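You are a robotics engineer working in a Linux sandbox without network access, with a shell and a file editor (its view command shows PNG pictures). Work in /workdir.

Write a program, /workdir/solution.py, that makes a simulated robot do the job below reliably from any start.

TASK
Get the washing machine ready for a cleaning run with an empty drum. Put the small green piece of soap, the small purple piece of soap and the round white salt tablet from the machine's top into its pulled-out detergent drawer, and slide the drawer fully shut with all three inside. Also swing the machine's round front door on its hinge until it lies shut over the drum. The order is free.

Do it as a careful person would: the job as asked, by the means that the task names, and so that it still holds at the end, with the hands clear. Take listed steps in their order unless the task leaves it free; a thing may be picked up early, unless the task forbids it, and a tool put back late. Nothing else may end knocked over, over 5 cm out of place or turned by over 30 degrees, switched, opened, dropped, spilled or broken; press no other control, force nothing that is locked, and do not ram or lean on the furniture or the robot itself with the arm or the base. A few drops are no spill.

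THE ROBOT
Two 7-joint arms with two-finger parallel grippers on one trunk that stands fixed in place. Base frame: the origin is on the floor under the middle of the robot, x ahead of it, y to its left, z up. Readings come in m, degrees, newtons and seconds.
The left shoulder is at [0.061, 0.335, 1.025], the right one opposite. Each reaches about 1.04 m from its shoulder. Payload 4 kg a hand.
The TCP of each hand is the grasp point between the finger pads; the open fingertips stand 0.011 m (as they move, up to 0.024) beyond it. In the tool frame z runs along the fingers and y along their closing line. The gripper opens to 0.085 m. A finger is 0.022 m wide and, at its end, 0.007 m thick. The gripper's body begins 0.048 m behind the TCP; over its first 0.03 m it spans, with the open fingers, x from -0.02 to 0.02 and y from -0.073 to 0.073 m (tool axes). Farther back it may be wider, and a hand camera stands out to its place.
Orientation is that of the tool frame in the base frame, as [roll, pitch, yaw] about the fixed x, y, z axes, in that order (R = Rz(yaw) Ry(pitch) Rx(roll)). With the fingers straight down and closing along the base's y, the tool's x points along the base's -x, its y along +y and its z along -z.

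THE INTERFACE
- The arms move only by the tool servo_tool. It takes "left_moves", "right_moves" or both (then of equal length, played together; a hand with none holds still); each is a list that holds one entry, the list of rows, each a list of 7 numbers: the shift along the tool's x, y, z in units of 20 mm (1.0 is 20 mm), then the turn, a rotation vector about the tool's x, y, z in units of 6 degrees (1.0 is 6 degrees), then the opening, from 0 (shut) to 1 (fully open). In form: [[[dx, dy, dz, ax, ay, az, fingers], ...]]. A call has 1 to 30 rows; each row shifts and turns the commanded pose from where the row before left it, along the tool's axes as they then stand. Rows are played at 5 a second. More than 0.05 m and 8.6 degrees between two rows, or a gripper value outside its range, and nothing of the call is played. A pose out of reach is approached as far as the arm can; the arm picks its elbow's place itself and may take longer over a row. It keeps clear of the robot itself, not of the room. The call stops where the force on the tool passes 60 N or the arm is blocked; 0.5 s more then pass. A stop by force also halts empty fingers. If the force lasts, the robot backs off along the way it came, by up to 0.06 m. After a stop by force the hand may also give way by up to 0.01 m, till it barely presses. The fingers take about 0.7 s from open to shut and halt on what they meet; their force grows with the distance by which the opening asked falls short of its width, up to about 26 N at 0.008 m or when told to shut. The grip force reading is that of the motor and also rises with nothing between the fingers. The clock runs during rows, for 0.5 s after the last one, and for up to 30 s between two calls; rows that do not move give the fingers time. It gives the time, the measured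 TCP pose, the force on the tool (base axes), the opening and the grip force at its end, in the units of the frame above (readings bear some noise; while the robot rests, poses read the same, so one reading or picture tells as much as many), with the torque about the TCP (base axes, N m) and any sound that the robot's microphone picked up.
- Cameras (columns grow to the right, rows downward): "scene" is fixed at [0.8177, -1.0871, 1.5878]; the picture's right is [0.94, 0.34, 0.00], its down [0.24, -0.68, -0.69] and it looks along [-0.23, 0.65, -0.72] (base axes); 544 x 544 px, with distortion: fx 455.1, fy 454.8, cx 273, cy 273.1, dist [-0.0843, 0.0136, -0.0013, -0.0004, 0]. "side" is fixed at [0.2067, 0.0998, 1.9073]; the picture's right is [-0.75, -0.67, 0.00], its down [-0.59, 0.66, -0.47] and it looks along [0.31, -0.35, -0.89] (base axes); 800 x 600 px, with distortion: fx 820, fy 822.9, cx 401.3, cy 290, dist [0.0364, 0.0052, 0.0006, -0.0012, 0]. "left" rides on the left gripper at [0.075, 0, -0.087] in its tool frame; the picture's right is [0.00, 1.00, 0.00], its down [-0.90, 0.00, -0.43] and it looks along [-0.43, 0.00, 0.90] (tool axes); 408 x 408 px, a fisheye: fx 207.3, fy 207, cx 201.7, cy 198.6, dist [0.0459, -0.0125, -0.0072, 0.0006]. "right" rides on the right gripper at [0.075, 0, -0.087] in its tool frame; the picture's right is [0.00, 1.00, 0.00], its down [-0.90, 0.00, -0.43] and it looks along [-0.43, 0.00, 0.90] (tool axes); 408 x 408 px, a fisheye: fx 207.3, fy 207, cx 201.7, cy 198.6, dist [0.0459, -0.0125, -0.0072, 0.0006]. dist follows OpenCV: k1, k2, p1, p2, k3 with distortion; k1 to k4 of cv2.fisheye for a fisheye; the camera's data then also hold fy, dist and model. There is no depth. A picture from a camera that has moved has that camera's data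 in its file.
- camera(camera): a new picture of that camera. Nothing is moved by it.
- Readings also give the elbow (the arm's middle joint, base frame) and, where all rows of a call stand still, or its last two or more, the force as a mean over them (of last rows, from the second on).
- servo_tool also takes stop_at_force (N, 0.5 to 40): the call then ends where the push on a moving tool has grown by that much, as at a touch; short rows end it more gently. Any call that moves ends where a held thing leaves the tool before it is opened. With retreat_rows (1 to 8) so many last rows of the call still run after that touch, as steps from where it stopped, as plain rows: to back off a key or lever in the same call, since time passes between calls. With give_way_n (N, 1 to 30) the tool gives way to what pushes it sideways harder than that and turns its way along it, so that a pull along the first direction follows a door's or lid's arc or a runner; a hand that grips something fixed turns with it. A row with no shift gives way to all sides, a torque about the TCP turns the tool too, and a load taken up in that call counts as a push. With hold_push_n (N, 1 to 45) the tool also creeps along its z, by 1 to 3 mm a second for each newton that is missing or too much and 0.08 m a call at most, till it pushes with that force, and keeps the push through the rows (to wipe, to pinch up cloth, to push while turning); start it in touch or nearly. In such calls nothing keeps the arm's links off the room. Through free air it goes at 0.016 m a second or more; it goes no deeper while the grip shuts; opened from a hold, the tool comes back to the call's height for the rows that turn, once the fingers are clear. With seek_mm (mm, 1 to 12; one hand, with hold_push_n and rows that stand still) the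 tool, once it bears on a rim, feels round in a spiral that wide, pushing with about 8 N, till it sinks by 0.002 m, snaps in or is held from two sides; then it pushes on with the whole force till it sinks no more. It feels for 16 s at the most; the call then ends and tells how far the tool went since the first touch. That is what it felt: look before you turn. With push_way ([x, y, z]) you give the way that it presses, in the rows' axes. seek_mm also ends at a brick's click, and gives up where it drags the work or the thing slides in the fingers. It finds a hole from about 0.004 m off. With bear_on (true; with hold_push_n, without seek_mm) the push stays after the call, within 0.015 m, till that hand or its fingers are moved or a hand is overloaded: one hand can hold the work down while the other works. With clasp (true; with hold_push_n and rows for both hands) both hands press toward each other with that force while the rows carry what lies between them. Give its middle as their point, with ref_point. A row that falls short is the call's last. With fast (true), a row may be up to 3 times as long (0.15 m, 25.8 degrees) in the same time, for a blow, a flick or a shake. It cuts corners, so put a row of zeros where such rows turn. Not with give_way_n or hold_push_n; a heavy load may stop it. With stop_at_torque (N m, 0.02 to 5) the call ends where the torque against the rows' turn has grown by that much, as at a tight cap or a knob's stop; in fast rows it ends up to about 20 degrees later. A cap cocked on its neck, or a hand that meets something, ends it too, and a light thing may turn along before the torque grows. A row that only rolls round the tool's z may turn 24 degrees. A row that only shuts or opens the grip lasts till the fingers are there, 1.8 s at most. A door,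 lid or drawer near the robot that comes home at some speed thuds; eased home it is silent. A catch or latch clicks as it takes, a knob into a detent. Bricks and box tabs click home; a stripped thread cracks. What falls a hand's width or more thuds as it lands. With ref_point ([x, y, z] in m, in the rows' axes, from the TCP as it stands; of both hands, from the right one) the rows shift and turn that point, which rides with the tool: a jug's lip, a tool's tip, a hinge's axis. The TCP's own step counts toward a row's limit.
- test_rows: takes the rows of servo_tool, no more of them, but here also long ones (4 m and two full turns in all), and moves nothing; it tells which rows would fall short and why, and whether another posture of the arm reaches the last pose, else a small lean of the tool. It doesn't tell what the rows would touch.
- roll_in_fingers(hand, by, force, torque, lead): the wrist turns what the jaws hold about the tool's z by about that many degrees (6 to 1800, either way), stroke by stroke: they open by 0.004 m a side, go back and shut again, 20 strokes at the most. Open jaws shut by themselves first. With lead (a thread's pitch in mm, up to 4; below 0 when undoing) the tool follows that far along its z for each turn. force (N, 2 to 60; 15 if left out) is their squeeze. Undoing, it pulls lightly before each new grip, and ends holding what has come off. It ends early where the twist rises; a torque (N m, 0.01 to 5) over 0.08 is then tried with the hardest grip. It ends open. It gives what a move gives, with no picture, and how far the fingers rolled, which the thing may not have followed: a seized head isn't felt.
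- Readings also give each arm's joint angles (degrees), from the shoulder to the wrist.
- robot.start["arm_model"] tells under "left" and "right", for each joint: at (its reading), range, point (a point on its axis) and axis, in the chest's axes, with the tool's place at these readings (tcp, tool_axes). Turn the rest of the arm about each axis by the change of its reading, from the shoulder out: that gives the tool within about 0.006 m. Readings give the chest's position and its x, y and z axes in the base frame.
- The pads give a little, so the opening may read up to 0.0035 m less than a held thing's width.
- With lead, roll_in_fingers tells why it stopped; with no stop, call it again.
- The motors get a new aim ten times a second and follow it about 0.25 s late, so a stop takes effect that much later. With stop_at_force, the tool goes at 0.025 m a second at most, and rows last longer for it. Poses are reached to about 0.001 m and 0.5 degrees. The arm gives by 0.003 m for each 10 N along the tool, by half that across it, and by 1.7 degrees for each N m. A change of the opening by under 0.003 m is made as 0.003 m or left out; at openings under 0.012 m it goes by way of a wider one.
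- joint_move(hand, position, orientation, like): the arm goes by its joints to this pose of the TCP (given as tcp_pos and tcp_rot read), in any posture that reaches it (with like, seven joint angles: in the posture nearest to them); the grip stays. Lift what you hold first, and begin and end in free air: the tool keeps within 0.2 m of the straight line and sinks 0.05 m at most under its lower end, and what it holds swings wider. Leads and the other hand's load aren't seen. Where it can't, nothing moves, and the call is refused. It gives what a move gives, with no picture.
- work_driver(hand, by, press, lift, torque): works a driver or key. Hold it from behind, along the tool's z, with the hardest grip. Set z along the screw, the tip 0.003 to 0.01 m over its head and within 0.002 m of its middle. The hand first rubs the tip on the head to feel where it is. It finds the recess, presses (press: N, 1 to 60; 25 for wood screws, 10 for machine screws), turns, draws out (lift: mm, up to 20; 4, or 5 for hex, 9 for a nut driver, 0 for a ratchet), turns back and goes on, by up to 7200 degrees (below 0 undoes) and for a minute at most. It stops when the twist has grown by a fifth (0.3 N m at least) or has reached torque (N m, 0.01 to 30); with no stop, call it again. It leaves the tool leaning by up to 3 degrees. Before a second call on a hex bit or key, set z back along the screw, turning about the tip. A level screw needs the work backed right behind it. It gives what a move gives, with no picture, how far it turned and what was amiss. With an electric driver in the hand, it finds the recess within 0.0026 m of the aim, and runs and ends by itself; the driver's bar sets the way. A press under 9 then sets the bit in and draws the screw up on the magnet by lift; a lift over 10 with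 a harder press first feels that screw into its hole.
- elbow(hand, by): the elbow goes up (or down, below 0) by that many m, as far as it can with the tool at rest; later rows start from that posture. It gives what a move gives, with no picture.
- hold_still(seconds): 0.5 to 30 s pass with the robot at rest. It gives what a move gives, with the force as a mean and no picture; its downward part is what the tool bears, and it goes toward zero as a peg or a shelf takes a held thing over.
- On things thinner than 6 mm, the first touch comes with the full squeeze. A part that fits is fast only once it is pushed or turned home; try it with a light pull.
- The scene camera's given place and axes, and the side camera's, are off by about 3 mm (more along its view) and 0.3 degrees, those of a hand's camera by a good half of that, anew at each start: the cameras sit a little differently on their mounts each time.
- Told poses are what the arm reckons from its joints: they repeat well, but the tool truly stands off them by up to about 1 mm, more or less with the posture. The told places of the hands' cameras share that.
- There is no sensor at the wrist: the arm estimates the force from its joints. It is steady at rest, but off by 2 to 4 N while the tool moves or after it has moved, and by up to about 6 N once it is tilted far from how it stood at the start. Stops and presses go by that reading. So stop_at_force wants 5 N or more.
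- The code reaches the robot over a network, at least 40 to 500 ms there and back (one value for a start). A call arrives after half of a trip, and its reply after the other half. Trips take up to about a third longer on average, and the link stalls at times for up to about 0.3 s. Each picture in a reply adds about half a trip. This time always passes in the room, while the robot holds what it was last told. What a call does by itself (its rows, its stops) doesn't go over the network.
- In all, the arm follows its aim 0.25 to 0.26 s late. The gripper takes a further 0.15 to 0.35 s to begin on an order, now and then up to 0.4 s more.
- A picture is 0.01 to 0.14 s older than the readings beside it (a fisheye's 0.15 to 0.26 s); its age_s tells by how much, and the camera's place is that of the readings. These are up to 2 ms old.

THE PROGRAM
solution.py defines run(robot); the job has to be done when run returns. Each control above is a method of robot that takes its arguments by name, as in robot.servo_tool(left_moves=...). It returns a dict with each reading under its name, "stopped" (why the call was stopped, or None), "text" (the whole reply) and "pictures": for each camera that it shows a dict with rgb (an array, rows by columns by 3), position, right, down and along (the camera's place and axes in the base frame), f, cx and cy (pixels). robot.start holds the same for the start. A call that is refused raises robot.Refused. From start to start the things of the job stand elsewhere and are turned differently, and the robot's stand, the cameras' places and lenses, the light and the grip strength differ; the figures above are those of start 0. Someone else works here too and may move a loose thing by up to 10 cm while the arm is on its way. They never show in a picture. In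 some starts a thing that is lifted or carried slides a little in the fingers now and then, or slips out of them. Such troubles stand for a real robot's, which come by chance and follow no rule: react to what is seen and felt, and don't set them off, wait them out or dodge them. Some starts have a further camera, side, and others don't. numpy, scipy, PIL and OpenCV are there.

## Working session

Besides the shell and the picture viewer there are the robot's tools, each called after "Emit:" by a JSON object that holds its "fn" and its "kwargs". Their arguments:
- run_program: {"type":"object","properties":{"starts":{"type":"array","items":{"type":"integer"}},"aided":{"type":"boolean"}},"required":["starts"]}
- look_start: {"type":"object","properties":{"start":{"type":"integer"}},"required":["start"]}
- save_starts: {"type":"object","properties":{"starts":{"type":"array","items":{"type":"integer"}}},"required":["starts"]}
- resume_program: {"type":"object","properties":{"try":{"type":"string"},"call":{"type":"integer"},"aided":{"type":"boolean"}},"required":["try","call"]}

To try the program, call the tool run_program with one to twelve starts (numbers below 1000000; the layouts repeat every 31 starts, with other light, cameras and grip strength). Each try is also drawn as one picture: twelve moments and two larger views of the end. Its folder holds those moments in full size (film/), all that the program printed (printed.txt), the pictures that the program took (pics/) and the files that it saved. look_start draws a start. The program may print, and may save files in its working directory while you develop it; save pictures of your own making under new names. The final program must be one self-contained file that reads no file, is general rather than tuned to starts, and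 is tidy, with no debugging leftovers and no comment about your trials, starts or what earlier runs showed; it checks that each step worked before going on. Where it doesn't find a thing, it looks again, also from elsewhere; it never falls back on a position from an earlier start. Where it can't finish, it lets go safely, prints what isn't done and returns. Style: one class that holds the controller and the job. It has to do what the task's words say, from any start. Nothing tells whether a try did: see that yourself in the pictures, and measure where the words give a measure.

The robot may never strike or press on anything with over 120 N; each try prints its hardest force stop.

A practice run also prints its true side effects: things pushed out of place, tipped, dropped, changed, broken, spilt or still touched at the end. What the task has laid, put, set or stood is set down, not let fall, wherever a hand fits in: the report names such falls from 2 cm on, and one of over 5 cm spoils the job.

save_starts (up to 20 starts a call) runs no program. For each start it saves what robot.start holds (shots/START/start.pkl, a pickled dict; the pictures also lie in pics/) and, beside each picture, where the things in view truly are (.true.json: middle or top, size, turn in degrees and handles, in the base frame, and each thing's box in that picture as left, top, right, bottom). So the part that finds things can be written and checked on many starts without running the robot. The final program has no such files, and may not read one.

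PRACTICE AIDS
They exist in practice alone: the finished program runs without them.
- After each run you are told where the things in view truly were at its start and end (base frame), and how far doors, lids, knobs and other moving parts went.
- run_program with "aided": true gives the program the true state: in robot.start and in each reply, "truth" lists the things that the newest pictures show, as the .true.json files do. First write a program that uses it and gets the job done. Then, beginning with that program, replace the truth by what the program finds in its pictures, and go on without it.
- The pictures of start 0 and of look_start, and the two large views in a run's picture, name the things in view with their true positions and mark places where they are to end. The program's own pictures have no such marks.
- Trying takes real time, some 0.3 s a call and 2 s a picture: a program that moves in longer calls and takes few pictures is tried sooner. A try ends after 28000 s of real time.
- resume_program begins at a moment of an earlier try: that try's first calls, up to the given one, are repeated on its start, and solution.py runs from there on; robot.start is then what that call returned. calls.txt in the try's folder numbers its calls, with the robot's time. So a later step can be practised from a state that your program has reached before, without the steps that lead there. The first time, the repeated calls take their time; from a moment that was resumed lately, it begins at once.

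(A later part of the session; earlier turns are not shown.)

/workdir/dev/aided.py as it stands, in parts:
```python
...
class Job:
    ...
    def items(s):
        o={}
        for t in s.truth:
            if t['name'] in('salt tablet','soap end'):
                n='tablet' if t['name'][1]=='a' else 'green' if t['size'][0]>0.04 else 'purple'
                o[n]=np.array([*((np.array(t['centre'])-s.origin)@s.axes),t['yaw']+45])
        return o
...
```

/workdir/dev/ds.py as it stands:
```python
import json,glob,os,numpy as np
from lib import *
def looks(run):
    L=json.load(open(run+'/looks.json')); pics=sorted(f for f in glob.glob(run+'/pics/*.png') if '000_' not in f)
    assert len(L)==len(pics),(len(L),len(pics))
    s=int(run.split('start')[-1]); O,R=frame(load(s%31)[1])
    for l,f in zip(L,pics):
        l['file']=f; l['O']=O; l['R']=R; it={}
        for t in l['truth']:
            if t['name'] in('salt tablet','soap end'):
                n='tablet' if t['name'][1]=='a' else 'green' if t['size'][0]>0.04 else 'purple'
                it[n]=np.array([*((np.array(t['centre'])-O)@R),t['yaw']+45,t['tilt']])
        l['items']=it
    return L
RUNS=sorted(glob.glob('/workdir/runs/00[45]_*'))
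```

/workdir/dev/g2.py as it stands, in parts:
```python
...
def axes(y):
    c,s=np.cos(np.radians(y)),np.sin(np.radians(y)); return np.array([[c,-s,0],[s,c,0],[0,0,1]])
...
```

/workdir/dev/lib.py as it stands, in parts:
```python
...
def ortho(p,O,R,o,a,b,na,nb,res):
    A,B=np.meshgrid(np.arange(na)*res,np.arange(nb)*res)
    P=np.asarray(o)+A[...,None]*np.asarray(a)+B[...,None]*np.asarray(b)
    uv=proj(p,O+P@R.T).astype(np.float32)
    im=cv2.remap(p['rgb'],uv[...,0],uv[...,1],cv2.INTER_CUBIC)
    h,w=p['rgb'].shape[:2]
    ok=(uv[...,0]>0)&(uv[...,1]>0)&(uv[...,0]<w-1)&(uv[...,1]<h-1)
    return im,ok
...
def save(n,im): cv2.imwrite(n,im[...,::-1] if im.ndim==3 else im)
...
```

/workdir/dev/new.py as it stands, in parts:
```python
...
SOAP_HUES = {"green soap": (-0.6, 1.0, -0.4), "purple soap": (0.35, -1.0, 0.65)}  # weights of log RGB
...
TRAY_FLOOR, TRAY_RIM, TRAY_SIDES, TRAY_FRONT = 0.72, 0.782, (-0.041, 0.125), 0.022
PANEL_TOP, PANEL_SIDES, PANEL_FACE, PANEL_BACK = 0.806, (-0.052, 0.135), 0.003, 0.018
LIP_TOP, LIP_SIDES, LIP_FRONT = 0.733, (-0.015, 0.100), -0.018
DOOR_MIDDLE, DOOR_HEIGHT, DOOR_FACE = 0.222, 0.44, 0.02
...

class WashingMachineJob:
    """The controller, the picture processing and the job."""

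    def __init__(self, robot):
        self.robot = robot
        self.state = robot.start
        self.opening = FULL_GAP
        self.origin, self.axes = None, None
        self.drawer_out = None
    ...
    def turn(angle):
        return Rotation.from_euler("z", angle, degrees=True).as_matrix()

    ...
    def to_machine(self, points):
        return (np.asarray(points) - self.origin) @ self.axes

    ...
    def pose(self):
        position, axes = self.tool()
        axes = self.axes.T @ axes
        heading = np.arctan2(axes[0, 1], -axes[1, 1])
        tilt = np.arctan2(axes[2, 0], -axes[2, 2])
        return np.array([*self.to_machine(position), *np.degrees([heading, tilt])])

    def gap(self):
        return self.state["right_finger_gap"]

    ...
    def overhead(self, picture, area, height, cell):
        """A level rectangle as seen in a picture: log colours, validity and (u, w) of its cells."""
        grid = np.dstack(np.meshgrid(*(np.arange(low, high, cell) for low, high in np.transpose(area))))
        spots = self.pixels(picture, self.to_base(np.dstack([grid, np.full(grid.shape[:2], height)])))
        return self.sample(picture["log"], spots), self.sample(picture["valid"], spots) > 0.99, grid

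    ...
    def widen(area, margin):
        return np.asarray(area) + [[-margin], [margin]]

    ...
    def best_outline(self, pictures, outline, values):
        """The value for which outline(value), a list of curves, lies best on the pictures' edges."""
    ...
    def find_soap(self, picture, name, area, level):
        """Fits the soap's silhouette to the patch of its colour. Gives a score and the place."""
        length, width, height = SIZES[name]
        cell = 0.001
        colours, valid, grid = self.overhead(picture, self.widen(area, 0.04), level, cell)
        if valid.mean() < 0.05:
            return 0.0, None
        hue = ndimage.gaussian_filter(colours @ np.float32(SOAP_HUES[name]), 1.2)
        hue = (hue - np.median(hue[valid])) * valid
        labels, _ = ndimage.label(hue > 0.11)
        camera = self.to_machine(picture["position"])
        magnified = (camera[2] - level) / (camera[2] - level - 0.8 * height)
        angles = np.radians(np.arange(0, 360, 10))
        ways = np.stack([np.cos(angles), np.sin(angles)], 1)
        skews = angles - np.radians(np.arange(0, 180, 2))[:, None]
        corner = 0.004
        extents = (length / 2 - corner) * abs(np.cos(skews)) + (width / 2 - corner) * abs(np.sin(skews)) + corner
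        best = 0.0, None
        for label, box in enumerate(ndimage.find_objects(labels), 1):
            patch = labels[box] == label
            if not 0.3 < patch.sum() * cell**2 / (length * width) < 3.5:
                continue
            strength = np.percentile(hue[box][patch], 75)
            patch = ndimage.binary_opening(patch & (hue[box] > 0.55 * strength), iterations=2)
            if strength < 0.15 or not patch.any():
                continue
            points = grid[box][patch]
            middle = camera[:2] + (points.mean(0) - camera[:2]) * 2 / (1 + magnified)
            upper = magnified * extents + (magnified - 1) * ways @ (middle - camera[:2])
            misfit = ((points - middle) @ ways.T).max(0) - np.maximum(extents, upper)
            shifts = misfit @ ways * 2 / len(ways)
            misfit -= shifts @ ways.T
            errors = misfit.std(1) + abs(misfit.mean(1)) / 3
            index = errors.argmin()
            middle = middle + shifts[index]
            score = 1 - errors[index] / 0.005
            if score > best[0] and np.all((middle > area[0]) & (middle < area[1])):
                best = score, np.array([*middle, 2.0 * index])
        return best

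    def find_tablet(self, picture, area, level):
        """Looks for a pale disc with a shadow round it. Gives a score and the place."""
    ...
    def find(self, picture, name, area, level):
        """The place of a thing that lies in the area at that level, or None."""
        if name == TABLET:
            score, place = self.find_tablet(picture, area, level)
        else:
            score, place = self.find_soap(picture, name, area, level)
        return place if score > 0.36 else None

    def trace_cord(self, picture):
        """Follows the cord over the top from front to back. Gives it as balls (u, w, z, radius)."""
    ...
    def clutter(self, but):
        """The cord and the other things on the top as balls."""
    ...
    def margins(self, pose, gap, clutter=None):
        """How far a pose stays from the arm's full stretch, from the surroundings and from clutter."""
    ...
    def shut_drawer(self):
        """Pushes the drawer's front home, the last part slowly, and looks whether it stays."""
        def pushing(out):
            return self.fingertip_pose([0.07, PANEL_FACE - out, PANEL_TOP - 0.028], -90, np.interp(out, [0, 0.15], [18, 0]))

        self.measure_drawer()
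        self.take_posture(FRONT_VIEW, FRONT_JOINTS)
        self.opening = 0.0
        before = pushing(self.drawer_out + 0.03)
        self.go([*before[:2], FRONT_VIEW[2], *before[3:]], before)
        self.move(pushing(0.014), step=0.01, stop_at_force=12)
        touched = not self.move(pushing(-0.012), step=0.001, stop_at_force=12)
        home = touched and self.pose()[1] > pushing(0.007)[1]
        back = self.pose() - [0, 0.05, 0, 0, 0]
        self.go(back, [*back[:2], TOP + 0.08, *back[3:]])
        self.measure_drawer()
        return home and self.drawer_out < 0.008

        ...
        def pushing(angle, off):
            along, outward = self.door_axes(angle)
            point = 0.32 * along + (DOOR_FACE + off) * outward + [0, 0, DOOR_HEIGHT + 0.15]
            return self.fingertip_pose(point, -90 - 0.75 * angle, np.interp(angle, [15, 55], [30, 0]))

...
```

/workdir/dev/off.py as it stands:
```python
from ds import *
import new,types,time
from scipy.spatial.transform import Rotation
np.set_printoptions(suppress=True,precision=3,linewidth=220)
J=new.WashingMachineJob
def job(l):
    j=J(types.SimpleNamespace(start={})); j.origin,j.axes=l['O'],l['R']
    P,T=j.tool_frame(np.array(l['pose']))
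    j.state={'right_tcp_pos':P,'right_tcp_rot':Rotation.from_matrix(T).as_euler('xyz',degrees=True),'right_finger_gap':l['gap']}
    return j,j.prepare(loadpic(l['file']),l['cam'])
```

```bash
cd /workdir/dev; cat > o8.py <<'E'
from off import *
N={'green':'green soap','purple':'purple soap','tablet':'salt tablet'}
res={}
for r in RUNS:
    for l in looks(r):
        if l['cam']!='right': continue
        t=l['tag'].split()
        if t[0] not in('survey1','survey2','survey3','hover','drawer','down'): continue
        j,p=job(l)
        for n,name in N.items():
            c=l['items'].get(n)
            if t[0] in('hover','down'):
                if t[1]!=n or c is None: continue
                todo=[(j.widen([c[:2]]*2,0.035),0.85,t[0])]
            else: todo=[(new.TOP_AREA,0.85,'top')]+([(np.array([[-0.033,-0.12],[0.117,0.012]]),0.72,'tray')] if t[0]=='drawer' else [])
            for area,z,kind in todo:
                sc,pl=j.find_tablet(p,area,z) if n=='tablet' else j.find_soap(p,name,area,z)
                here=c is not None and abs(c[2]-z)<0.03
                if here: vis=j.overhead(p,j.widen([c[:2]]*2,0.018),c[2],0.002)[1].mean()
                e=np.linalg.norm(pl[:2]-c[:2])*1000 if here and pl is not None else 999
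                dy=abs((pl[2]-c[3]+90)%180-90) if e<999 and n!='tablet' else 0
                res.setdefault((n,kind),[]).append((round(float(sc),2),round(e,1),round(dy),round(vis,2) if here else -1,r[-7:],l['tag'],None if pl is None else pl.round(3)))
for k,v in res.items():
    good=[x for x in v if x[1]<12 and x[0]>0.36]; bad=[x for x in v if x[1]>=12 and x[0]>0.3]; miss=[x for x in v if x[3]>0.95 and not(x[1]<12 and x[0]>0.36)]
    print(k,len(v),'good',len(good),'score',np.percentile([x[0] for x in good],[0,10,50]),'err',np.percentile([x[1] for x in good],[50,90,100]),'yaw',np.percentile([x[2] for x in good],[50,90,100]))
    for x in bad: print('   BAD',x)
    for x in miss: print('   MISS',x)
E
time python o8.py
```

```text
('green', 'top') 91 good 33 score [0.39 0.49 0.57] err [4.2  6.36 8.4 ] yaw [2. 5. 6.]
   MISS (0.16, np.float64(6.1), 13, np.float64(0.98), 'start13', 'drawer', array([  0.274,   0.235, 118.   ]))
('green', 'tray') 52 good 24 score [0.38  0.564 0.675] err [2.1  3.57 4.4 ] yaw [2.  5.7 8. ]
('purple', 'top') 91 good 36 score [0.39  0.445 0.57 ] err [4.5 6.  8.8] yaw [2. 4. 6.]
('purple', 'tray') 52 good 14 score [0.43  0.498 0.64 ] err [2.4  4.77 5.4 ] yaw [ 2.  4. 86.]
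   MISS (0.0, 999, 0, np.float64(1.0), 'start13', 'drawer', None)
   MISS (0.0, 999, 0, np.float64(1.0), 'start19', 'drawer', None)
   MISS (0.0, 999, 0, np.float64(1.0), '_start4', 'drawer', None)
   MISS (0.0, 999, 0, np.float64(1.0), '_start6', 'drawer', None)
   MISS (0.0, 999, 0, np.float64(1.0), '_start6', 'drawer', None)
   MISS (0.0, 999, 0, np.float64(1.0), '_start6', 'drawer', None)
   MISS (0.0, 999, 0, np.float64(1.0), '_start8', 'drawer', None)
   MISS (0.0, 999, 0, np.float64(1.0), '_start8', 'drawer', None)
   MISS (0.0, 999, 0, np.float64(1.0), '_start8', 'drawer', None)
('tablet', 'top') 91 good 31 score [0.4  0.52 0.88] err [3.7 6.1 8.2] yaw [0. 0. 0.]
   BAD (0.58, np.float64(17.3), 0, np.float64(0.74), 'start11', 'drawer', array([0.097, 0.215, 0.   ]))
   BAD (0.59, np.float64(15.9), 0, np.float64(0.77), 'start11', 'drawer', array([0.097, 0.217, 0.   ]))
   BAD (0.33, np.float64(224.3), 0, np.float64(0.0), 'start28', 'survey3', array([-0.02 ,  0.344,  0.   ]))
   BAD (0.33, np.float64(467.2), 0, np.float64(0.0), 'start29', 'survey3', array([0.52 , 0.095, 0.   ]))
('tablet', 'tray') 52 good 30 score [0.43  0.609 0.79 ] err [2.1  4.01 5.  ] yaw [0. 0. 0.]
('tablet', 'hover') 16 good 16 score [0.85  0.895 1.09 ] err [3.55 5.35 7.6 ] yaw [0. 0. 0.]
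('tablet', 'down') 16 good 4 score [0.44  0.554 0.855] err [2.45 3.05 3.2 ] yaw [0. 0. 0.]
   MISS (0.06, np.float64(21.5), 0, np.float64(0.97), '_start2', 'down tablet', array([-0.002,  0.058,  0.   ]))
   MISS (0.14, np.float64(45.7), 0, np.float64(0.96), '_start1', 'down tablet', array([0.047, 0.296, 0.   ]))
   MISS (0.04, np.float64(36.4), 0, np.float64(0.98), 'start11', 'down tablet', array([0.133, 0.251, 0.   ]))
   MISS (0.26, np.float64(2.5), 0, np.float64(1.0), 'start12', 'down tablet', array([0.229, 0.157, 0.   ]))
   MISS (0.18, np.float64(3.5), 0, np.float64(0.96), 'start13', 'down tablet', array([0.254, 0.157, 0.   ]))
   MISS (-0.0, np.float64(91.9), 0, np.float64(0.97), 'start19', 'down tablet', array([-0.07 ,  0.122,  0.   ]))
   MISS (0.0, np.float64(91.9), 0, np.float64(0.98), 'start27', 'down tablet', array([0.006, 0.067, 0.   ]))
   MISS (-0.0, np.float64(91.9), 0, np.float64(0.97), 'start28', 'down tablet', array([0.025, 0.084, 0.   ]))
   MISS (-0.0, np.float64(91.9), 0, np.float64(0.96), 'start29', 'down tablet', array([-0.011, -0.006,  0.   ]))
   MISS (0.0, np.float64(91.9), 0, np.float64(0.99), '_start4', 'down tablet', array([-0.02 ,  0.192,  0.   ]))
   MISS (0.05, np.float64(35.4), 0, np.float64(0.97), '_start6', 'down tablet', array([0.062, 0.094, 0.   ]))
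   MISS (0.07, np.float64(35.1), 0, np.float64(0.97), '_start8', 'down tablet', array([0.067, 0.097, 0.   ]))
('green', 'hover') 21 good 21 score [0.59 0.62 0.68] err [2.1 4.2 4.9] yaw [1. 2. 3.]
('green', 'down') 21 good 20 score [0.5   0.52  0.625] err [1.8 3.3 3.5] yaw [1.  2.1 4. ]
('purple', 'hover') 20 good 20 score [0.59  0.609 0.705] err [1.95 3.9  6.8 ] yaw [1. 2. 2.]
('purple', 'down') 20 good 20 score [0.55  0.587 0.655] err [1.75 3.64 4.6 ] yaw [1. 2. 3.]
real	0m37.923s
user	0m30.565s
sys	0m5.700s
```

```bash
cd /workdir/dev; cat > o9.py <<'E'
from off import *
ims=[]
for r in RUNS:
    L=looks(r); o=[]
    for l in L:
        if l['tag'] in('drawer','shut drawer','survey1') and l['cam']=='right':
            j,p=job(l); v,s=j.best_outline([p],j.drawer_outline,np.arange(-0.004,0.22,0.001)); o.append('%s %.3f %.2f'%(l['tag'][:2],v,s))
        if l['tag']=='survey1':
            c=j.trace_cord(p); im,ok=ortho(p,l['O'],l['R'],[0.08,0.6,.854],[1,0,0],[0,-1,0],120,310,0.002)
            for b in c: im[int((0.6-b[1])/0.002),int((b[0]-0.08)/0.002)%120]=(255,0,0)
            ims.append(im)
    for tag in('door','door shut'):
        ls=[l for l in L if l['tag']==tag]; js=[job(l) for l in ls]; j=js[0][0]
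        tr=[t for t in ls[0]['truth']+ls[1]['truth'] if 'door' in t['name']]
        o.append('| '+tag+' '+' '.join('%.1f %.2f;'%j.best_outline(ps,j.door_outline,np.arange(-2,100,.5)) for ps in([js[0][1]],[js[1][1]],[x[1] for x in js])))
    print(r[-7:],' '.join(o))
save('m.png',cv2.resize(np.hstack(ims),None,fx=1.2,fy=1.6))
E
time python o9.py
```

```text
_start2 dr 0.150 0.82 su 0.147 0.67 dr 0.150 0.74 dr 0.150 0.71 dr 0.151 0.73 sh -0.004 0.29 | door 60.0 0.60; 59.5 0.56; 60.0 1.13; | door shut 0.5 0.67; -0.5 0.57; -0.5 1.21;
_start1 dr 0.146 0.85 su 0.143 0.72 dr 0.146 0.82 dr 0.145 0.75 dr 0.146 0.73 sh 0.008 0.20 | door 59.0 0.53; 56.5 0.54; 59.0 1.03; | door shut 0.0 0.67; 1.5 0.49; 0.0 1.12;
start11 dr 0.146 0.73 su 0.143 0.69 dr 0.147 0.68 dr 0.147 0.66 dr 0.147 0.65 sh -0.004 0.26 | door 59.5 0.54; 60.0 0.41; 59.5 0.94; | door shut -2.0 0.65; -0.5 0.58; -0.5 1.21;
start12 dr 0.144 0.82 su 0.142 0.66 dr 0.145 0.77 dr 0.144 0.81 dr 0.144 0.80 sh 0.219 0.24 | door 60.5 0.57; 54.5 0.50; 59.5 0.91; | door shut 59.0 0.46; 57.0 0.48; 59.0 0.84;
start13 dr 0.147 0.84 su 0.150 0.73 dr 0.147 0.78 dr 0.148 0.72 dr 0.148 0.80 sh 0.008 0.24 | door 59.5 0.57; 58.5 0.50; 59.5 1.06; | door shut 0.5 0.67; 1.0 0.44; 0.0 1.08;
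start14 dr 0.145 0.81 su 0.147 0.77 dr 0.145 0.78 dr 0.146 0.73 dr 0.145 0.81 sh 0.008 0.16 | door 62.0 0.54; 58.0 0.53; 59.0 0.96; | door shut -1.0 0.69; -0.5 0.65; -0.5 1.34;
start19 dr 0.148 0.85 su 0.146 0.61 dr 0.148 0.71 dr 0.148 0.73 dr 0.148 0.82 sh -0.003 0.26 | door 59.5 0.55; -1.5 0.51; 59.5 0.91; | door shut -0.5 0.64; -1.0 0.54; -0.5 1.17;
start27 dr 0.145 0.83 su 0.146 0.75 dr 0.146 0.72 dr 0.146 0.79 dr 0.147 0.74 sh 0.011 0.23 | door 60.0 0.61; 59.0 0.58; 59.5 1.13; | door shut 60.5 0.40; 59.0 0.57; 59.5 0.89;
start28 dr 0.146 0.73 su 0.144 0.73 dr 0.146 0.71 dr 0.146 0.70 dr 0.147 0.77 sh -0.004 0.22 | door 59.0 0.55; 59.5 0.51; 59.0 1.04; | door shut -1.0 0.60; -0.5 0.60; -1.0 1.13;
start29 dr 0.148 0.77 su 0.146 0.60 dr 0.148 0.66 dr 0.149 0.74 dr 0.149 0.63 sh -0.004 0.23 | door 60.5 0.54; 60.0 0.45; 60.5 0.98; | door shut -1.0 0.69; 0.5 0.58; -1.5 1.15;
_start4 dr 0.147 0.85 su 0.143 0.76 dr 0.147 0.79 dr 0.147 0.75 dr 0.147 0.80 sh -0.004 0.22 | door 60.0 0.69; 58.0 0.57; 60.0 1.15; | door shut 60.0 0.62; 54.5 0.58; 60.0 1.08;
_start6 dr 0.146 0.83 su 0.150 0.76 dr 0.148 0.79 dr 0.148 0.64 dr 0.148 0.67 sh 0.011 0.27 | door 59.5 0.55; 59.0 0.61; 59.5 1.15; | door shut -0.5 0.69; 0.0 0.63; 0.0 1.31;
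_start8 dr 0.146 0.85 su 0.147 0.69 dr 0.147 0.79 dr 0.146 0.76 dr 0.145 0.79 sh -0.003 0.27 | door 59.5 0.58; 2.0 0.50; 59.5 1.02; | door shut -1.0 0.70; 1.0 0.63; -0.5 1.22;
real	0m8.235s
user	0m7.391s
sys	0m0.137s
```

View /workdir/dev/m.png

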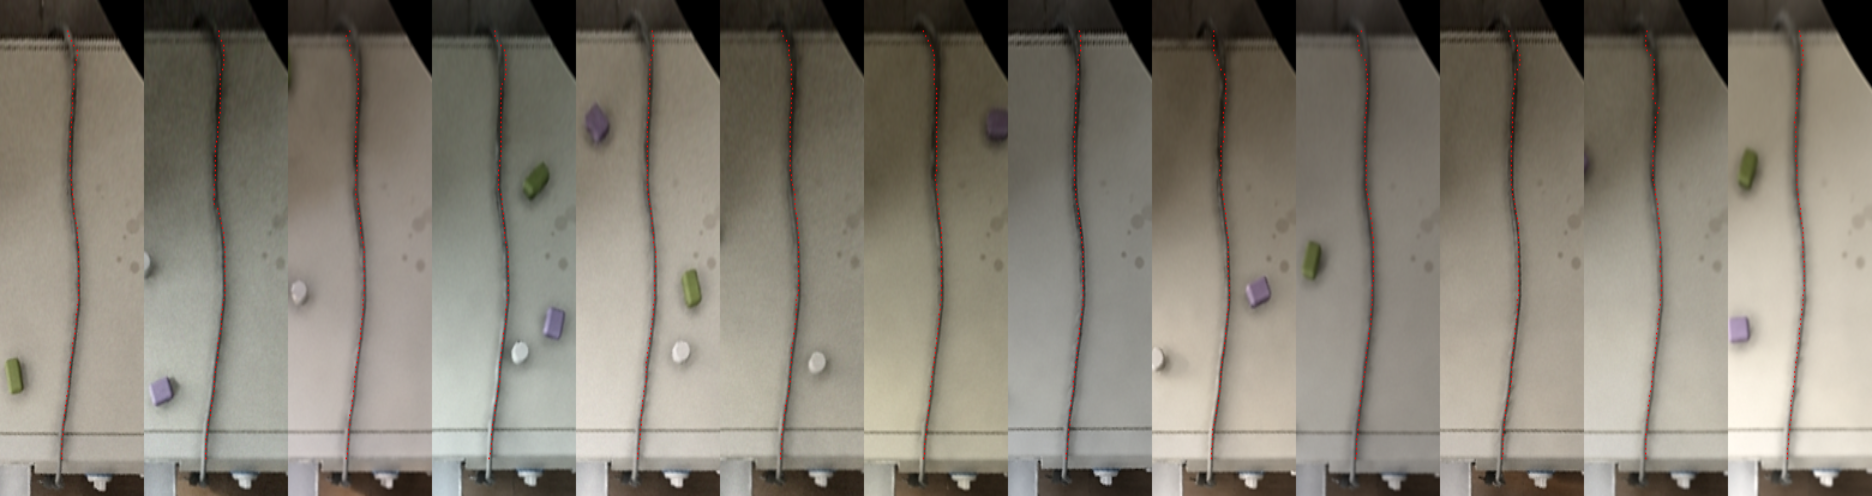

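```bash
cd /workdir/dev; cat > o10.py <<'E'
from off import *
from scipy import ndimage
N={'green':'green soap','purple':'purple soap','tablet':'salt tablet'}
for r in RUNS:
    o=[];hs=[]
    for l in looks(r):
        if l['cam']!='right': continue
        t=l['tag'].split()
        if t[0]=='hover' and t[1] in l['items']:
            j,p=job(l); c=l['items'][t[1]]; pl=j.find(p,N[t[1]],j.widen([c[:2]]*2,0.035),.85)
            e=(pl[:2]-c[:2])@j.turn(l['pose'][3])[:2,:2]*1000; o.append('%s t%2d %4.1f %4.1f'%(t[1][0],l['pose'][4],*e))
        if t[0]=='drawer':
            j,p=job(l)
            for n in('green','purple'):
                c=l['items'].get(n)
                if c is not None and c[2]<0.8:
                    col,v,g=j.overhead(p,np.array([[-0.07,-0.16],[0.15,0.05]]),.72,0.001); h=ndimage.gaussian_filter(col@np.float32(new.SOAP_HUES[N[n]]),1.2); h-=np.median(h[v]); d=np.linalg.norm(g-c[:2],axis=2)
                    hs.append('%s%.2f/%.2f/%d'%(n[0],np.median(h[d<0.01]),np.percentile(h[(d>0.035)&v],99.5),np.exp(col[d<0.01].mean())))
    print(r[-7:],' | '.join(o)); print('        ',' '.join(hs))
E
time python o10.py
```

```text
_start2 t t 0  0.1  2.2 | g t 0  0.4 -0.2 | p t 9 -0.1 -1.3
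         g0.21/0.02/83 g0.20/0.02/72 p0.16/0.02/138
_start1 p t 0  1.9  1.6 | t t 9 -0.7  3.6 | g t41 -1.2  1.2 | g t20  1.0  1.3 | g t 0  0.2  1.4
         p0.15/0.02/165 p0.15/0.02/149 g0.20/0.06/115 p0.16/0.02/162
start11 p t 0 -1.5  0.3 | t t 0 -3.8  3.8 | g t47 -0.7  2.0 | g t 0 -1.5  2.5
         p0.15/0.01/156 p0.15/0.01/169 g0.19/0.02/138 p0.15/0.02/169
start12 t t 0 -0.6  2.5 | p t 9  2.4  1.9 | g t35  3.8  3.1 | g t 0  3.1  2.7
         p0.17/0.01/115 g0.18/0.04/120 p0.17/0.01/111
start13 t t 9  1.7  1.9 | g t53  2.0 -1.8 | g t 0  3.6 -2.2 | p t48  3.6 -3.2 | p t 0  2.5 -1.8
         g0.22/0.03/89 g0.23/0.03/88 p0.14/0.02/172
start14 t t10  1.4  2.1 | g t 9  3.1  0.1 | p t27  2.9 -0.1 | p t 0  3.4  0.4
         g0.23/0.04/90 g0.23/0.05/89 p0.15/0.02/163
start19 g t 0  0.8  0.1 | t t 0 -0.2  3.6 | p t54 -1.9  0.6 | p t 0 -1.7  0.5
         g0.19/0.03/127 g0.19/0.03/121 g0.19/0.04/119 p0.14/0.02/148
start27 g t 0  1.5  2.7 | p t27  4.8  4.9 | p t 9  1.9  3.3 | t t41 -0.0  3.6 | t t10  1.0  7.6
         g0.19/0.02/130 g0.20/0.02/127 p0.18/0.01/99 g0.20/0.03/128 p0.18/0.01/97
start28 g t 0  0.8  0.5 | t t 0 -0.4  3.6 | p t28 -1.3  1.0 | p t 0 -0.4  0.4
         g0.19/0.02/137 g0.19/0.02/138 g0.19/0.02/127 p0.15/0.01/155
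start29 t t 0 -2.3  2.7 | p t 0 -0.9 -1.7 | g t 9 -0.7  1.5
         p0.18/0.02/109 g0.21/0.01/99 p0.18/0.02/99
_start4 t t 9  1.4  4.1 | g t19  3.7  2.0 | g t 0  0.8  0.9 | p t54  1.1  1.5 | p t 0  2.4  0.4
         g0.20/0.03/106 g0.20/0.03/106 p0.14/0.01/172
_start6 p t35  0.4  0.3 | p t 0  0.9 -0.5 | t t47 -0.4  0.6 | t t 0  1.9  1.7 | g t54  0.5 -0.2 | g t 0  0.4 -1.1
         p0.14/0.01/164 p0.14/0.01/175 g0.19/0.03/133 p0.14/0.01/178
_start8 p t 0  0.5  1.9 | g t27  1.3  2.2 | g t 0  1.4  1.6 | t t34  3.1  0.6 | t t 0  2.3  4.8
         p0.14/0.01/181 g0.22/0.02/108 p0.14/0.01/184 g0.22/0.02/114 p0.15/0.01/189
real	0m3.519s
user	0m2.480s
sys	0m0.302s
```

```bash
cd /workdir/dev; python - <<'E'
s=open('new.py').read()
s=s.replace('''        hue = (hue - np.median(hue[valid])) * valid
        labels, _ = ndimage.label(hue > 0.11)
''','''        hue = (hue - np.median(hue[valid])) * valid
        hue = (hue - cv2.resize(ndimage.median_filter(hue[::6, ::6], 17), hue.shape[::-1])) * valid
        labels, _ = ndimage.label(hue > 0.07)
''').replace("if strength < 0.15 or","if strength < 0.10 or")
open('new.py','w').write(s)
E
cat > o11.py <<'E'
from off import *
from scipy import ndimage
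N={'green':'green soap','purple':'purple soap','tablet':'salt tablet'}
A=np.linspace(0,2*np.pi,48); Cc=np.stack([np.cos(A),np.sin(A),0*A],1)
D=np.stack(np.meshgrid(*[np.arange(-0.006,0.0061,0.0005)]*2),-1).reshape(-1,2)
V={'raw':None,'a':((0.0115,0.016),(0.0135,0.014)),'b':((0.0115,0.016),),'c':((0.0135,0.014),),'d':((0.0125,0.015),),'e':((0.0135,0.014),(0.0135,0.001)),'f':((0.0115,0.016),(0.0135,0.014),(0.0135,0.001))}
out={k:[] for k in V}
for r in RUNS:
    so=[];tb={k:[] for k in V}
    for l in looks(r):
        t=l['tag'].split()
        if t[0]=='hover' and t[1] in l['items']:
            j,p=job(l); c=l['items'][t[1]]; pl=j.find(p,N[t[1]],j.widen([c[:2]]*2,0.035),.85); T=j.turn(l['pose'][3])[:2,:2]*1000
            if t[1]!='tablet': so.append((pl[:2]-c[:2])@T)
            else:
                for k,v in V.items():
                    q=pl[:2] if v is None else j.best_outline([p],lambda x:[Cc*r+[*x,.85+z] for r,z in v],pl[:2]+D)[0]
                    tb[k].append((q-c[:2])@T)
    for k in V: out[k]+=list(np.array(tb[k])-np.mean(so,0))
for k in V: print(k,np.mean(out[k],0),np.std(out[k],0),np.abs(out[k]).max(0))
E
time python o11.py; python o8.py | grep -v "down tablet"
```

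```text
raw [-0.779  2.138] [1.557 1.461] [3.709 4.193]
a [-0.687  1.638] [1.403 1.184] [3.709 3.397]
b [-1.122  1.891] [1.366 1.422] [4.242 4.207]
c [-0.671  2.064] [1.912 2.482] [4.41  6.069]
d [-0.686  1.684] [1.429 1.398] [3.709 3.752]
e [-4.534  1.968] [2.991 1.227] [9.223 4.124]
f [-0.521  1.704] [1.203 1.111] [2.506 3.094]
('green', 'top') 91 good 32 score [0.48 0.49 0.58] err [4.25 6.42 8.3 ] yaw [2.  4.9 6. ]
   MISS (0.17, np.float64(6.1), 13, np.float64(0.98), 'start13', 'drawer', array([  0.274,   0.235, 118.   ]))
   MISS (0.36, np.float64(3.5), 4, np.float64(1.0), '_start6', 'survey1', array([  0.044,   0.471, 112.   ]))
('green', 'tray') 52 good 24 score [0.38  0.564 0.685] err [2.1 3.7 4.3] yaw [2.  5.7 8. ]
('purple', 'top') 91 good 36 score [0.39 0.48 0.57] err [4.55 6.05 8.9 ] yaw [2. 4. 8.]
('purple', 'tray') 52 good 23 score [0.44  0.564 0.7  ] err [2.5  4.74 5.7 ] yaw [ 2.   3.8 86. ]
('tablet', 'top') 91 good 31 score [0.4  0.52 0.88] err [3.7 6.1 8.2] yaw [0. 0. 0.]
   BAD (0.58, np.float64(17.3), 0, np.float64(0.74), 'start11', 'drawer', array([0.097, 0.215, 0.   ]))
   BAD (0.59, np.float64(15.9), 0, np.float64(0.77), 'start11', 'drawer', array([0.097, 0.217, 0.   ]))
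   BAD (0.33, np.float64(224.3), 0, np.float64(0.0), 'start28', 'survey3', array([-0.02 ,  0.344,  0.   ]))
   BAD (0.33, np.float64(467.2), 0, np.float64(0.0), 'start29', 'survey3', array([0.52 , 0.095, 0.   ]))
('tablet', 'tray') 52 good 30 score [0.43  0.609 0.79 ] err [2.1  4.01 5.  ] yaw [0. 0. 0.]
('tablet', 'hover') 16 good 16 score [0.85  0.895 1.09 ] err [3.55 5.35 7.6 ] yaw [0. 0. 0.]
('tablet', 'down') 16 good 4 score [0.44  0.554 0.855] err [2.45 3.05 3.2 ] yaw [0. 0. 0.]
('green', 'hover') 21 good 21 score [0.59 0.62 0.68] err [2.1 4.2 4.9] yaw [1. 2. 3.]
('green', 'down') 21 good 20 score [0.5  0.52 0.64] err [1.8 3.3 3.5] yaw [1. 2. 4.]
('purple', 'hover') 20 good 20 score [0.63  0.649 0.705] err [1.95 3.91 6.9 ] yaw [1. 2. 2.]
('purple', 'down') 20 good 20 score [0.56  0.589 0.655] err [1.75 3.64 4.6 ] yaw [1. 2. 2.]
real	0m4.017s
user	0m3.808s
sys	0m0.138s
```

```bash
cd /workdir/dev; cat > o12.py <<'E'
from off import *
import importlib
N={'green':'green soap','purple':'purple soap'}
src=open('new.py').read()
cs=[]
for r in RUNS:
    for l in looks(r):
        t=l['tag'].split()
        if l['cam']=='right' and t[0] in('hover','survey1'):
            j,p=job(l)
            for n in N:
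                c=l['items'].get(n)
                if c is not None and (t[0]=='survey1' or t[1]==n): cs.append((j,p,N[n],c,t[0],l))
for corner,hf,sh in((.004,.8,0),(.004,.8,.001),(.004,.8,.002),(.003,.8,.0015),(.005,.8,.001),(.004,.9,.0015),(.004,1,.002),(.004,.7,.001)):
    g={}; exec(src.replace('corner = 0.004','corner = %f'%corner).replace('0.8 * height','%f * height'%hf).replace('abs(np.sin(skews)) + corner','abs(np.sin(skews)) + corner - %f'%sh),g)
    o={'hover':[],'survey1':[]}
    for j,p,n,c,t,l in cs:
        sc,pl=g['WashingMachineJob'].find_soap(j,p,n,j.widen([c[:2]]*2,0.035),.85)
        if pl is not None: o[t].append((sc,*((pl[:2]-c[:2])@j.turn(l['pose'][3])[:2,:2]*1000),abs((pl[2]-c[3]+90)%180-90)))
    print(corner,hf,sh,[(np.mean(v,0).round(2),np.min(v,0)[0].round(2)) for v in o.values()])
# drawer edges
ps=[job(l) for r in RUNS for l in looks(r) if l['tag']=='drawer' and l['cam']=='right']
def e(sides,z): return lambda w:[np.linspace([sides[0],w-0.15,z],[sides[1],w-0.15,z],24)]
for nm,f,v in(('face',e((-.045,.13),.806),np.arange(-0.004,0.012,.0005)),('back',e((-.045,.13),.806),np.arange(0.014,0.027,.0005)),('lip',e((-.01,.095),.733),np.arange(-0.03,-0.008,.0005))):
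    r=np.array([j.best_outline([p],f,v) for j,p in ps]); print(nm,np.median(r,0)*1000,r.std(0)*1000)
E
time python o12.py
```

```text
0.004 0.8 0 [(array([0.69, 1.07, 0.74, 1.02]), np.float64(0.59)), (array([0.56, 2.76, 2.92, 2.6 ]), np.float64(0.35))]
0.004 0.8 0.001 [(array([0.76, 1.05, 0.74, 1.02]), np.float64(0.66)), (array([0.63, 2.77, 2.93, 2.6 ]), np.float64(0.42))]
0.004 0.8 0.002 [(array([0.83, 1.03, 0.74, 1.02]), np.float64(0.73)), (array([0.7 , 2.78, 2.94, 2.6 ]), np.float64(0.49))]
0.003 0.8 0.0015 [(array([0.76, 1.05, 0.74, 1.07]), np.float64(0.66)), (array([0.63, 2.77, 2.93, 2.6 ]), np.float64(0.42))]
0.005 0.8 0.001 [(array([0.8 , 1.05, 0.74, 0.98]), np.float64(0.7)), (array([0.66, 2.77, 2.93, 2.68]), np.float64(0.46))]
0.004 0.9 0.0015 [(array([0.77, 1.26, 0.74, 1.07]), np.float64(0.65)), (array([0.62, 2.35, 2.6 , 3.4 ]), np.float64(0.37))]
0.004 1 0.002 [(array([0.77, 1.46, 0.73, 1.07]), np.float64(0.65)), (array([0.6 , 1.94, 2.26, 3.8 ]), np.float64(0.32))]
0.004 0.7 0.001 [(array([0.79, 0.84, 0.74, 1.02]), np.float64(0.7)), (array([0.67, 3.19, 3.27, 2.12]), np.float64(0.5))]
face [  7.25  900.929] [  1.83  162.083]
back [ 21.    953.758] [ 1.521 16.326]
lip [-13.    746.367] [ 2.432 94.896]
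real	0m8.886s
user	0m7.887s
sys	0m0.462s
```

```bash
cd /workdir/dev; python - <<'E'
s=open('new.py').read()
s=s.replace("PANEL_BACK = 0.806, (-0.052, 0.135), 0.003, 0.018","PANEL_BACK = 0.806, (-0.052, 0.135), 0.006, 0.021").replace("(-0.015, 0.100), -0.018","(-0.015, 0.100), -0.013")
s=s.replace('''        corner = 0.004
        extents = (length / 2 - corner) * abs(np.cos(skews)) + (width / 2 - corner) * abs(np.sin(skews)) + corner
''','''        extents = (length / 2 - 0.005) * abs(np.cos(skews)) + (width / 2 - 0.005) * abs(np.sin(skews)) + 0.003
''').replace("errors[index] / 0.005","errors[index] / 0.006").replace("pushing(0.007)[1]","pushing(0.009)[1]").replace("pushing(0.014)","pushing(0.016)")
open('new.py','w').write(s)
E
cat > dbg.py <<'E'


import json as _json
_J=WashingMachineJob; _log=[]; _f=open('trace.txt','w')
np.set_printoptions(suppress=True,precision=4,linewidth=220)
def _w(*a): print(*a,file=_f,flush=True)
def _wrap(name,show):
    old=getattr(_J,name)
    def new(s,*a,**k):
        r=old(s,*a,**k); show(s,a,k,r); return r
    setattr(_J,name,new)
def _st(s):
    h=[l for l in s.state.get('text','').split('\n') if 'heard' in l or 'leant' in l]
    return ('t',s.state['time'],s.pose() if s.origin is not None else '','gap',s.gap(),'F',s.state['right_wrist_force'],'q',[round(x) for x in s.state['right_joint angles']],'el',s.to_machine(s.state['right_elbow']).round(2),s.state['stopped'] or '',*h)
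def _look(s,a,k,r):
    import sys
    _log.append(dict(tag=sys._getframe(2).f_code.co_name,cam=(a or['right'])[0],gap=s.gap(),pose=list(s.pose()),origin=list(s.origin),axes=s.axes.tolist(),out=s.drawer_out)); _json.dump(_log,open('looks2.json','w')); _w('LOOK',len(_log)-1,_log[-1]['tag'])
_wrap('look',_look)
_wrap('play',lambda s,a,k,r:_w('  play',k or '',*_st(s)))
_wrap('set_fingers',lambda s,a,k,r:_w('  fingers',a,s.gap(),s.state['right_gripper_force']))
_wrap('take_posture',lambda s,a,k,r:_w('  posture',*_st(s)))
_wrap('fit_groove',lambda s,a,k,r:_w('groove',s.origin,np.degrees(np.arctan2(s.axes[1,0],s.axes[0,0])).round(2),r))
_wrap('best_outline',lambda s,a,k,r:_w('outline',a[1].__name__,np.round(r,4)))
_wrap('find_soap',lambda s,a,k,r:_w('find',a[1],a[3],round(r[0],2),r[1]))
_wrap('find_tablet',lambda s,a,k,r:_w('find tablet',a[2],round(r[0],2),r[1]))
_wrap('plan_grasp',lambda s,a,k,r:_w('plan',a[0],r[0],np.round(r[1:],4),s.margins(r[0],r[1],s.clutter(a[0]))))
_wrap('lower',lambda s,a,k,r:_w('lowered',round(r,4)))
_wrap('recover',lambda s,a,k,r:_w('RECOVERED'))
E
cat > mk.sh <<'E'
#!/bin/bash
cd /workdir/dev; if [ "$1" = dbg ]; then cat new.py dbg.py > ../solution.py; else cp new.py ../solution.py; fi; python -m py_compile ../solution.py && rm -rf ../__pycache__
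E
chmod +x mk.sh; ./mk.sh dbg
```

```text
(no output)
```

Emit:
{"fn": "run_program", "kwargs": {"starts": [43]}}

```text
start 43: the program crashed; ended at 6 s after 1 calls; force stops 0; side effects: none; picture: runs/006_start43/film.png
truly, at the start (base frame, m): salt tablet middle [0.727, -0.254, 0.858], turned 58.0 degrees; detergent drawer top [0.448, -0.269, 0.72], turned -45.0 degrees; soap end middle [0.898, -0.123, 0.857], turned -5.0 degrees; soap end middle [0.793, -0.269, 0.857], turned -149.0 degrees; detergent drawer middle [0.436, -0.281, 0.748], slid to 0.15 (shut 0.0, open 0.16); washing machine door middle [0.412, -0.422, 0.44], turned to 60.0 degrees (shut 0.0, open 150.0); iron plug middle [0.51, 0.268, 0.948], turned -135.0 degrees
truly, at the end (base frame, m): salt tablet middle [0.727, -0.254, 0.858], turned 58.0 degrees; detergent drawer top [0.448, -0.269, 0.72], turned -45.0 degrees; soap end middle [0.898, -0.123, 0.857], turned -5.0 degrees; soap end middle [0.793, -0.269, 0.857], turned -149.0 degrees; detergent drawer middle [0.436, -0.281, 0.748], slid to 0.15 (shut 0.0, open 0.16); washing machine door middle [0.412, -0.422, 0.44], turned to 60.0 degrees (shut 0.0, open 150.0); iron plug middle [0.51, 0.268, 0.948], turned -135.0 degrees
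truly, parts that move: detergent drawer slides from 0 (shut) to 160 (open) mm: 150 at the start, 150 to 150 on the way, 150 at the end; washing machine door turns from 0 (shut) to 150 (open) degrees: 60 at the start, 60 to 60 on the way, 60 at the end
Traceback (most recent call last):
  File "solution.py", line 784, in run
    WashingMachineJob(robot).run()
    ~~~~~~~~~~~~~~~~~~~~~~~~~~~~^^
  File "solution.py", line 771, in run
    self.park_left_arm()
    ~~~~~~~~~~~~~~~~~~^^
  File "solution.py", line 165, in park_left_arm
    if not self.play([(point, axes) for point in path], "left"):
           ~~~~~~~~~^^^^^^^^^^^^^^^^^^^^^^^^^^^^^^^^^^^^^^^^^^^
  File "solution.py", line 794, in new
    r=old(s,*a,**k); show(s,a,k,r); return r
                     ~~~~^^^^^^^^^
  File "solution.py", line 803, in <lambda>
    _wrap('play',lambda s,a,k,r:_w('  play',k or '',*_st(s)))
                                                     ~~~^^^
  File "solution.py", line 798, in _st
    return ('t',s.state['time'],s.pose() if s.origin is not None else '','gap',s.gap(),'F',s.state['right_wrist_force'],'q',[round(x) for x in s.state['right_joint angles']],'el',s.to_machine(s.state['right_elbow']).round(2),s.state['stopped'] or '',*h)
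                                                                                                                                                                                   ~~~~~~~~~~~~^^^^^^^^^^^^^^^^^^^^^^^^
  File "solution.py", line 91, in to_machine
    return (np.asarray(points) - self.origin) @ self.axes
            ~~~~~~~~~~~~~~~~~~~^~~~~~~~~~~~~
TypeError: unsupported operand type(s) for -: 'float' and 'NoneType'
```

```bash
cd /workdir/dev; python - <<'E'
s=open('dbg.py').read()
s=s.replace("def _st(s):\n","def _st(s):\n    if s.origin is None: return (s.state['stopped'],)\n")
open('dbg.py','w').write(s)
E
./mk.sh dbg; wc -l new.py
```

```text
784 new.py
```

Emit:
{"fn": "run_program", "kwargs": {"starts": [43]}}

```text
start 43: the program ran to its end; ended at 209 s after 131 calls; force stops 1, the hardest at 69 N; side effects: none; picture: runs/007_start43/film.png
truly, at the start (base frame, m): salt tablet middle [0.727, -0.254, 0.858], turned 58.0 degrees; detergent drawer top [0.448, -0.269, 0.72], turned -45.0 degrees; soap end middle [0.898, -0.123, 0.857], turned -5.0 degrees; soap end middle [0.793, -0.269, 0.857], turned -149.0 degrees; detergent drawer middle [0.436, -0.281, 0.748], slid to 0.15 (shut 0.0, open 0.16); washing machine door middle [0.412, -0.422, 0.44], turned to 60.0 degrees (shut 0.0, open 150.0); iron plug middle [0.51, 0.268, 0.948], turned -135.0 degrees
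truly, at the end (base frame, m): salt tablet middle [0.474, -0.306, 0.728], turned 66.0 degrees; detergent drawer top [0.448, -0.269, 0.72], turned -45.0 degrees; soap end middle [0.898, -0.123, 0.857], turned -5.0 degrees; soap end middle [0.406, -0.237, 0.727], turned 135.0 degrees; detergent drawer middle [0.436, -0.281, 0.748], slid to 0.1499 (shut 0.0, open 0.16); washing machine door middle [0.625, -0.35, 0.44], turned to -0.0 degrees (shut 0.0, open 150.0); washing machine programme dial middle [0.646, -0.396, 0.765], turned to -0.0 degrees (shut 0.0, open 315.0); iron plug middle [0.51, 0.268, 0.948], turned -135.0 degrees; washing machine plug middle [0.579, -0.338, 0.685], turned -149.0 degrees; washing machine temperature button middle [0.721, -0.462, 0.752], slid to -0.0 (shut 0.0, open 0.003); washing machine start button middle [0.788, -0.527, 0.742], slid to -0.0 (shut 0.0, open 0.003)
truly, parts that move: detergent drawer slides from 0 (shut) to 160 (open) mm: 150 at the start, 149.9 to 150 on the way, 149.9 at the end; washing machine door turns from 0 (shut) to 150 (open) degrees: 60 at the start, -0 to 60 on the way, -0 at the end; washing machine programme dial turns from 0 (shut) to 315 (open) degrees: -0 at the start, -0 to -0 on the way, -0 at the end; washing machine temperature button slides from 0 (shut) to 3 (open) mm: -0 at the start, -0 to -0 on the way, -0 at the end; washing machine start button slides from 0 (shut) to 3 (open) mm: -0 at the start, -0 to -0 on the way, -0 at the end; washer tap turns from 0 (shut) to 170 (open) degrees: -0 at the start, -0 to -0 on the way, -0 at the end; washing machine drum turns from 0 (shut) to 360 (open) degrees: 0 at the start, 0 to 0 on the way, 0 at the end
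load_one: the drawer is not out far enough for the hand
load_one: the drawer is not out far enough for the hand
load_one: the drawer is not out far enough for the hand
load_one: the drawer is not out far enough for the hand
load_one: the drawer is not out far enough for the hand
load_one: the drawer is not out far enough for the hand
load_one: the drawer is not out far enough for the hand
load_one: the drawer is not out far enough for the hand
load_one: the drawer is not out far enough for the hand
load_one: the drawer is not out far enough for the hand
load_one: the drawer is not out far enough for the hand
load_one: the drawer is not out far enough for the hand
load_one: the drawer is not out far enough for the hand
load_one: the drawer is not out far enough for the hand
shut_door: a move was stopped: stopped in row 11 (right hand): the force on the tool passed its limit at 69 N (the readings are from after the stop); the commanded pose is now the measured one
Not done: the green soap is not in the drawer; the drawer is not shut
```

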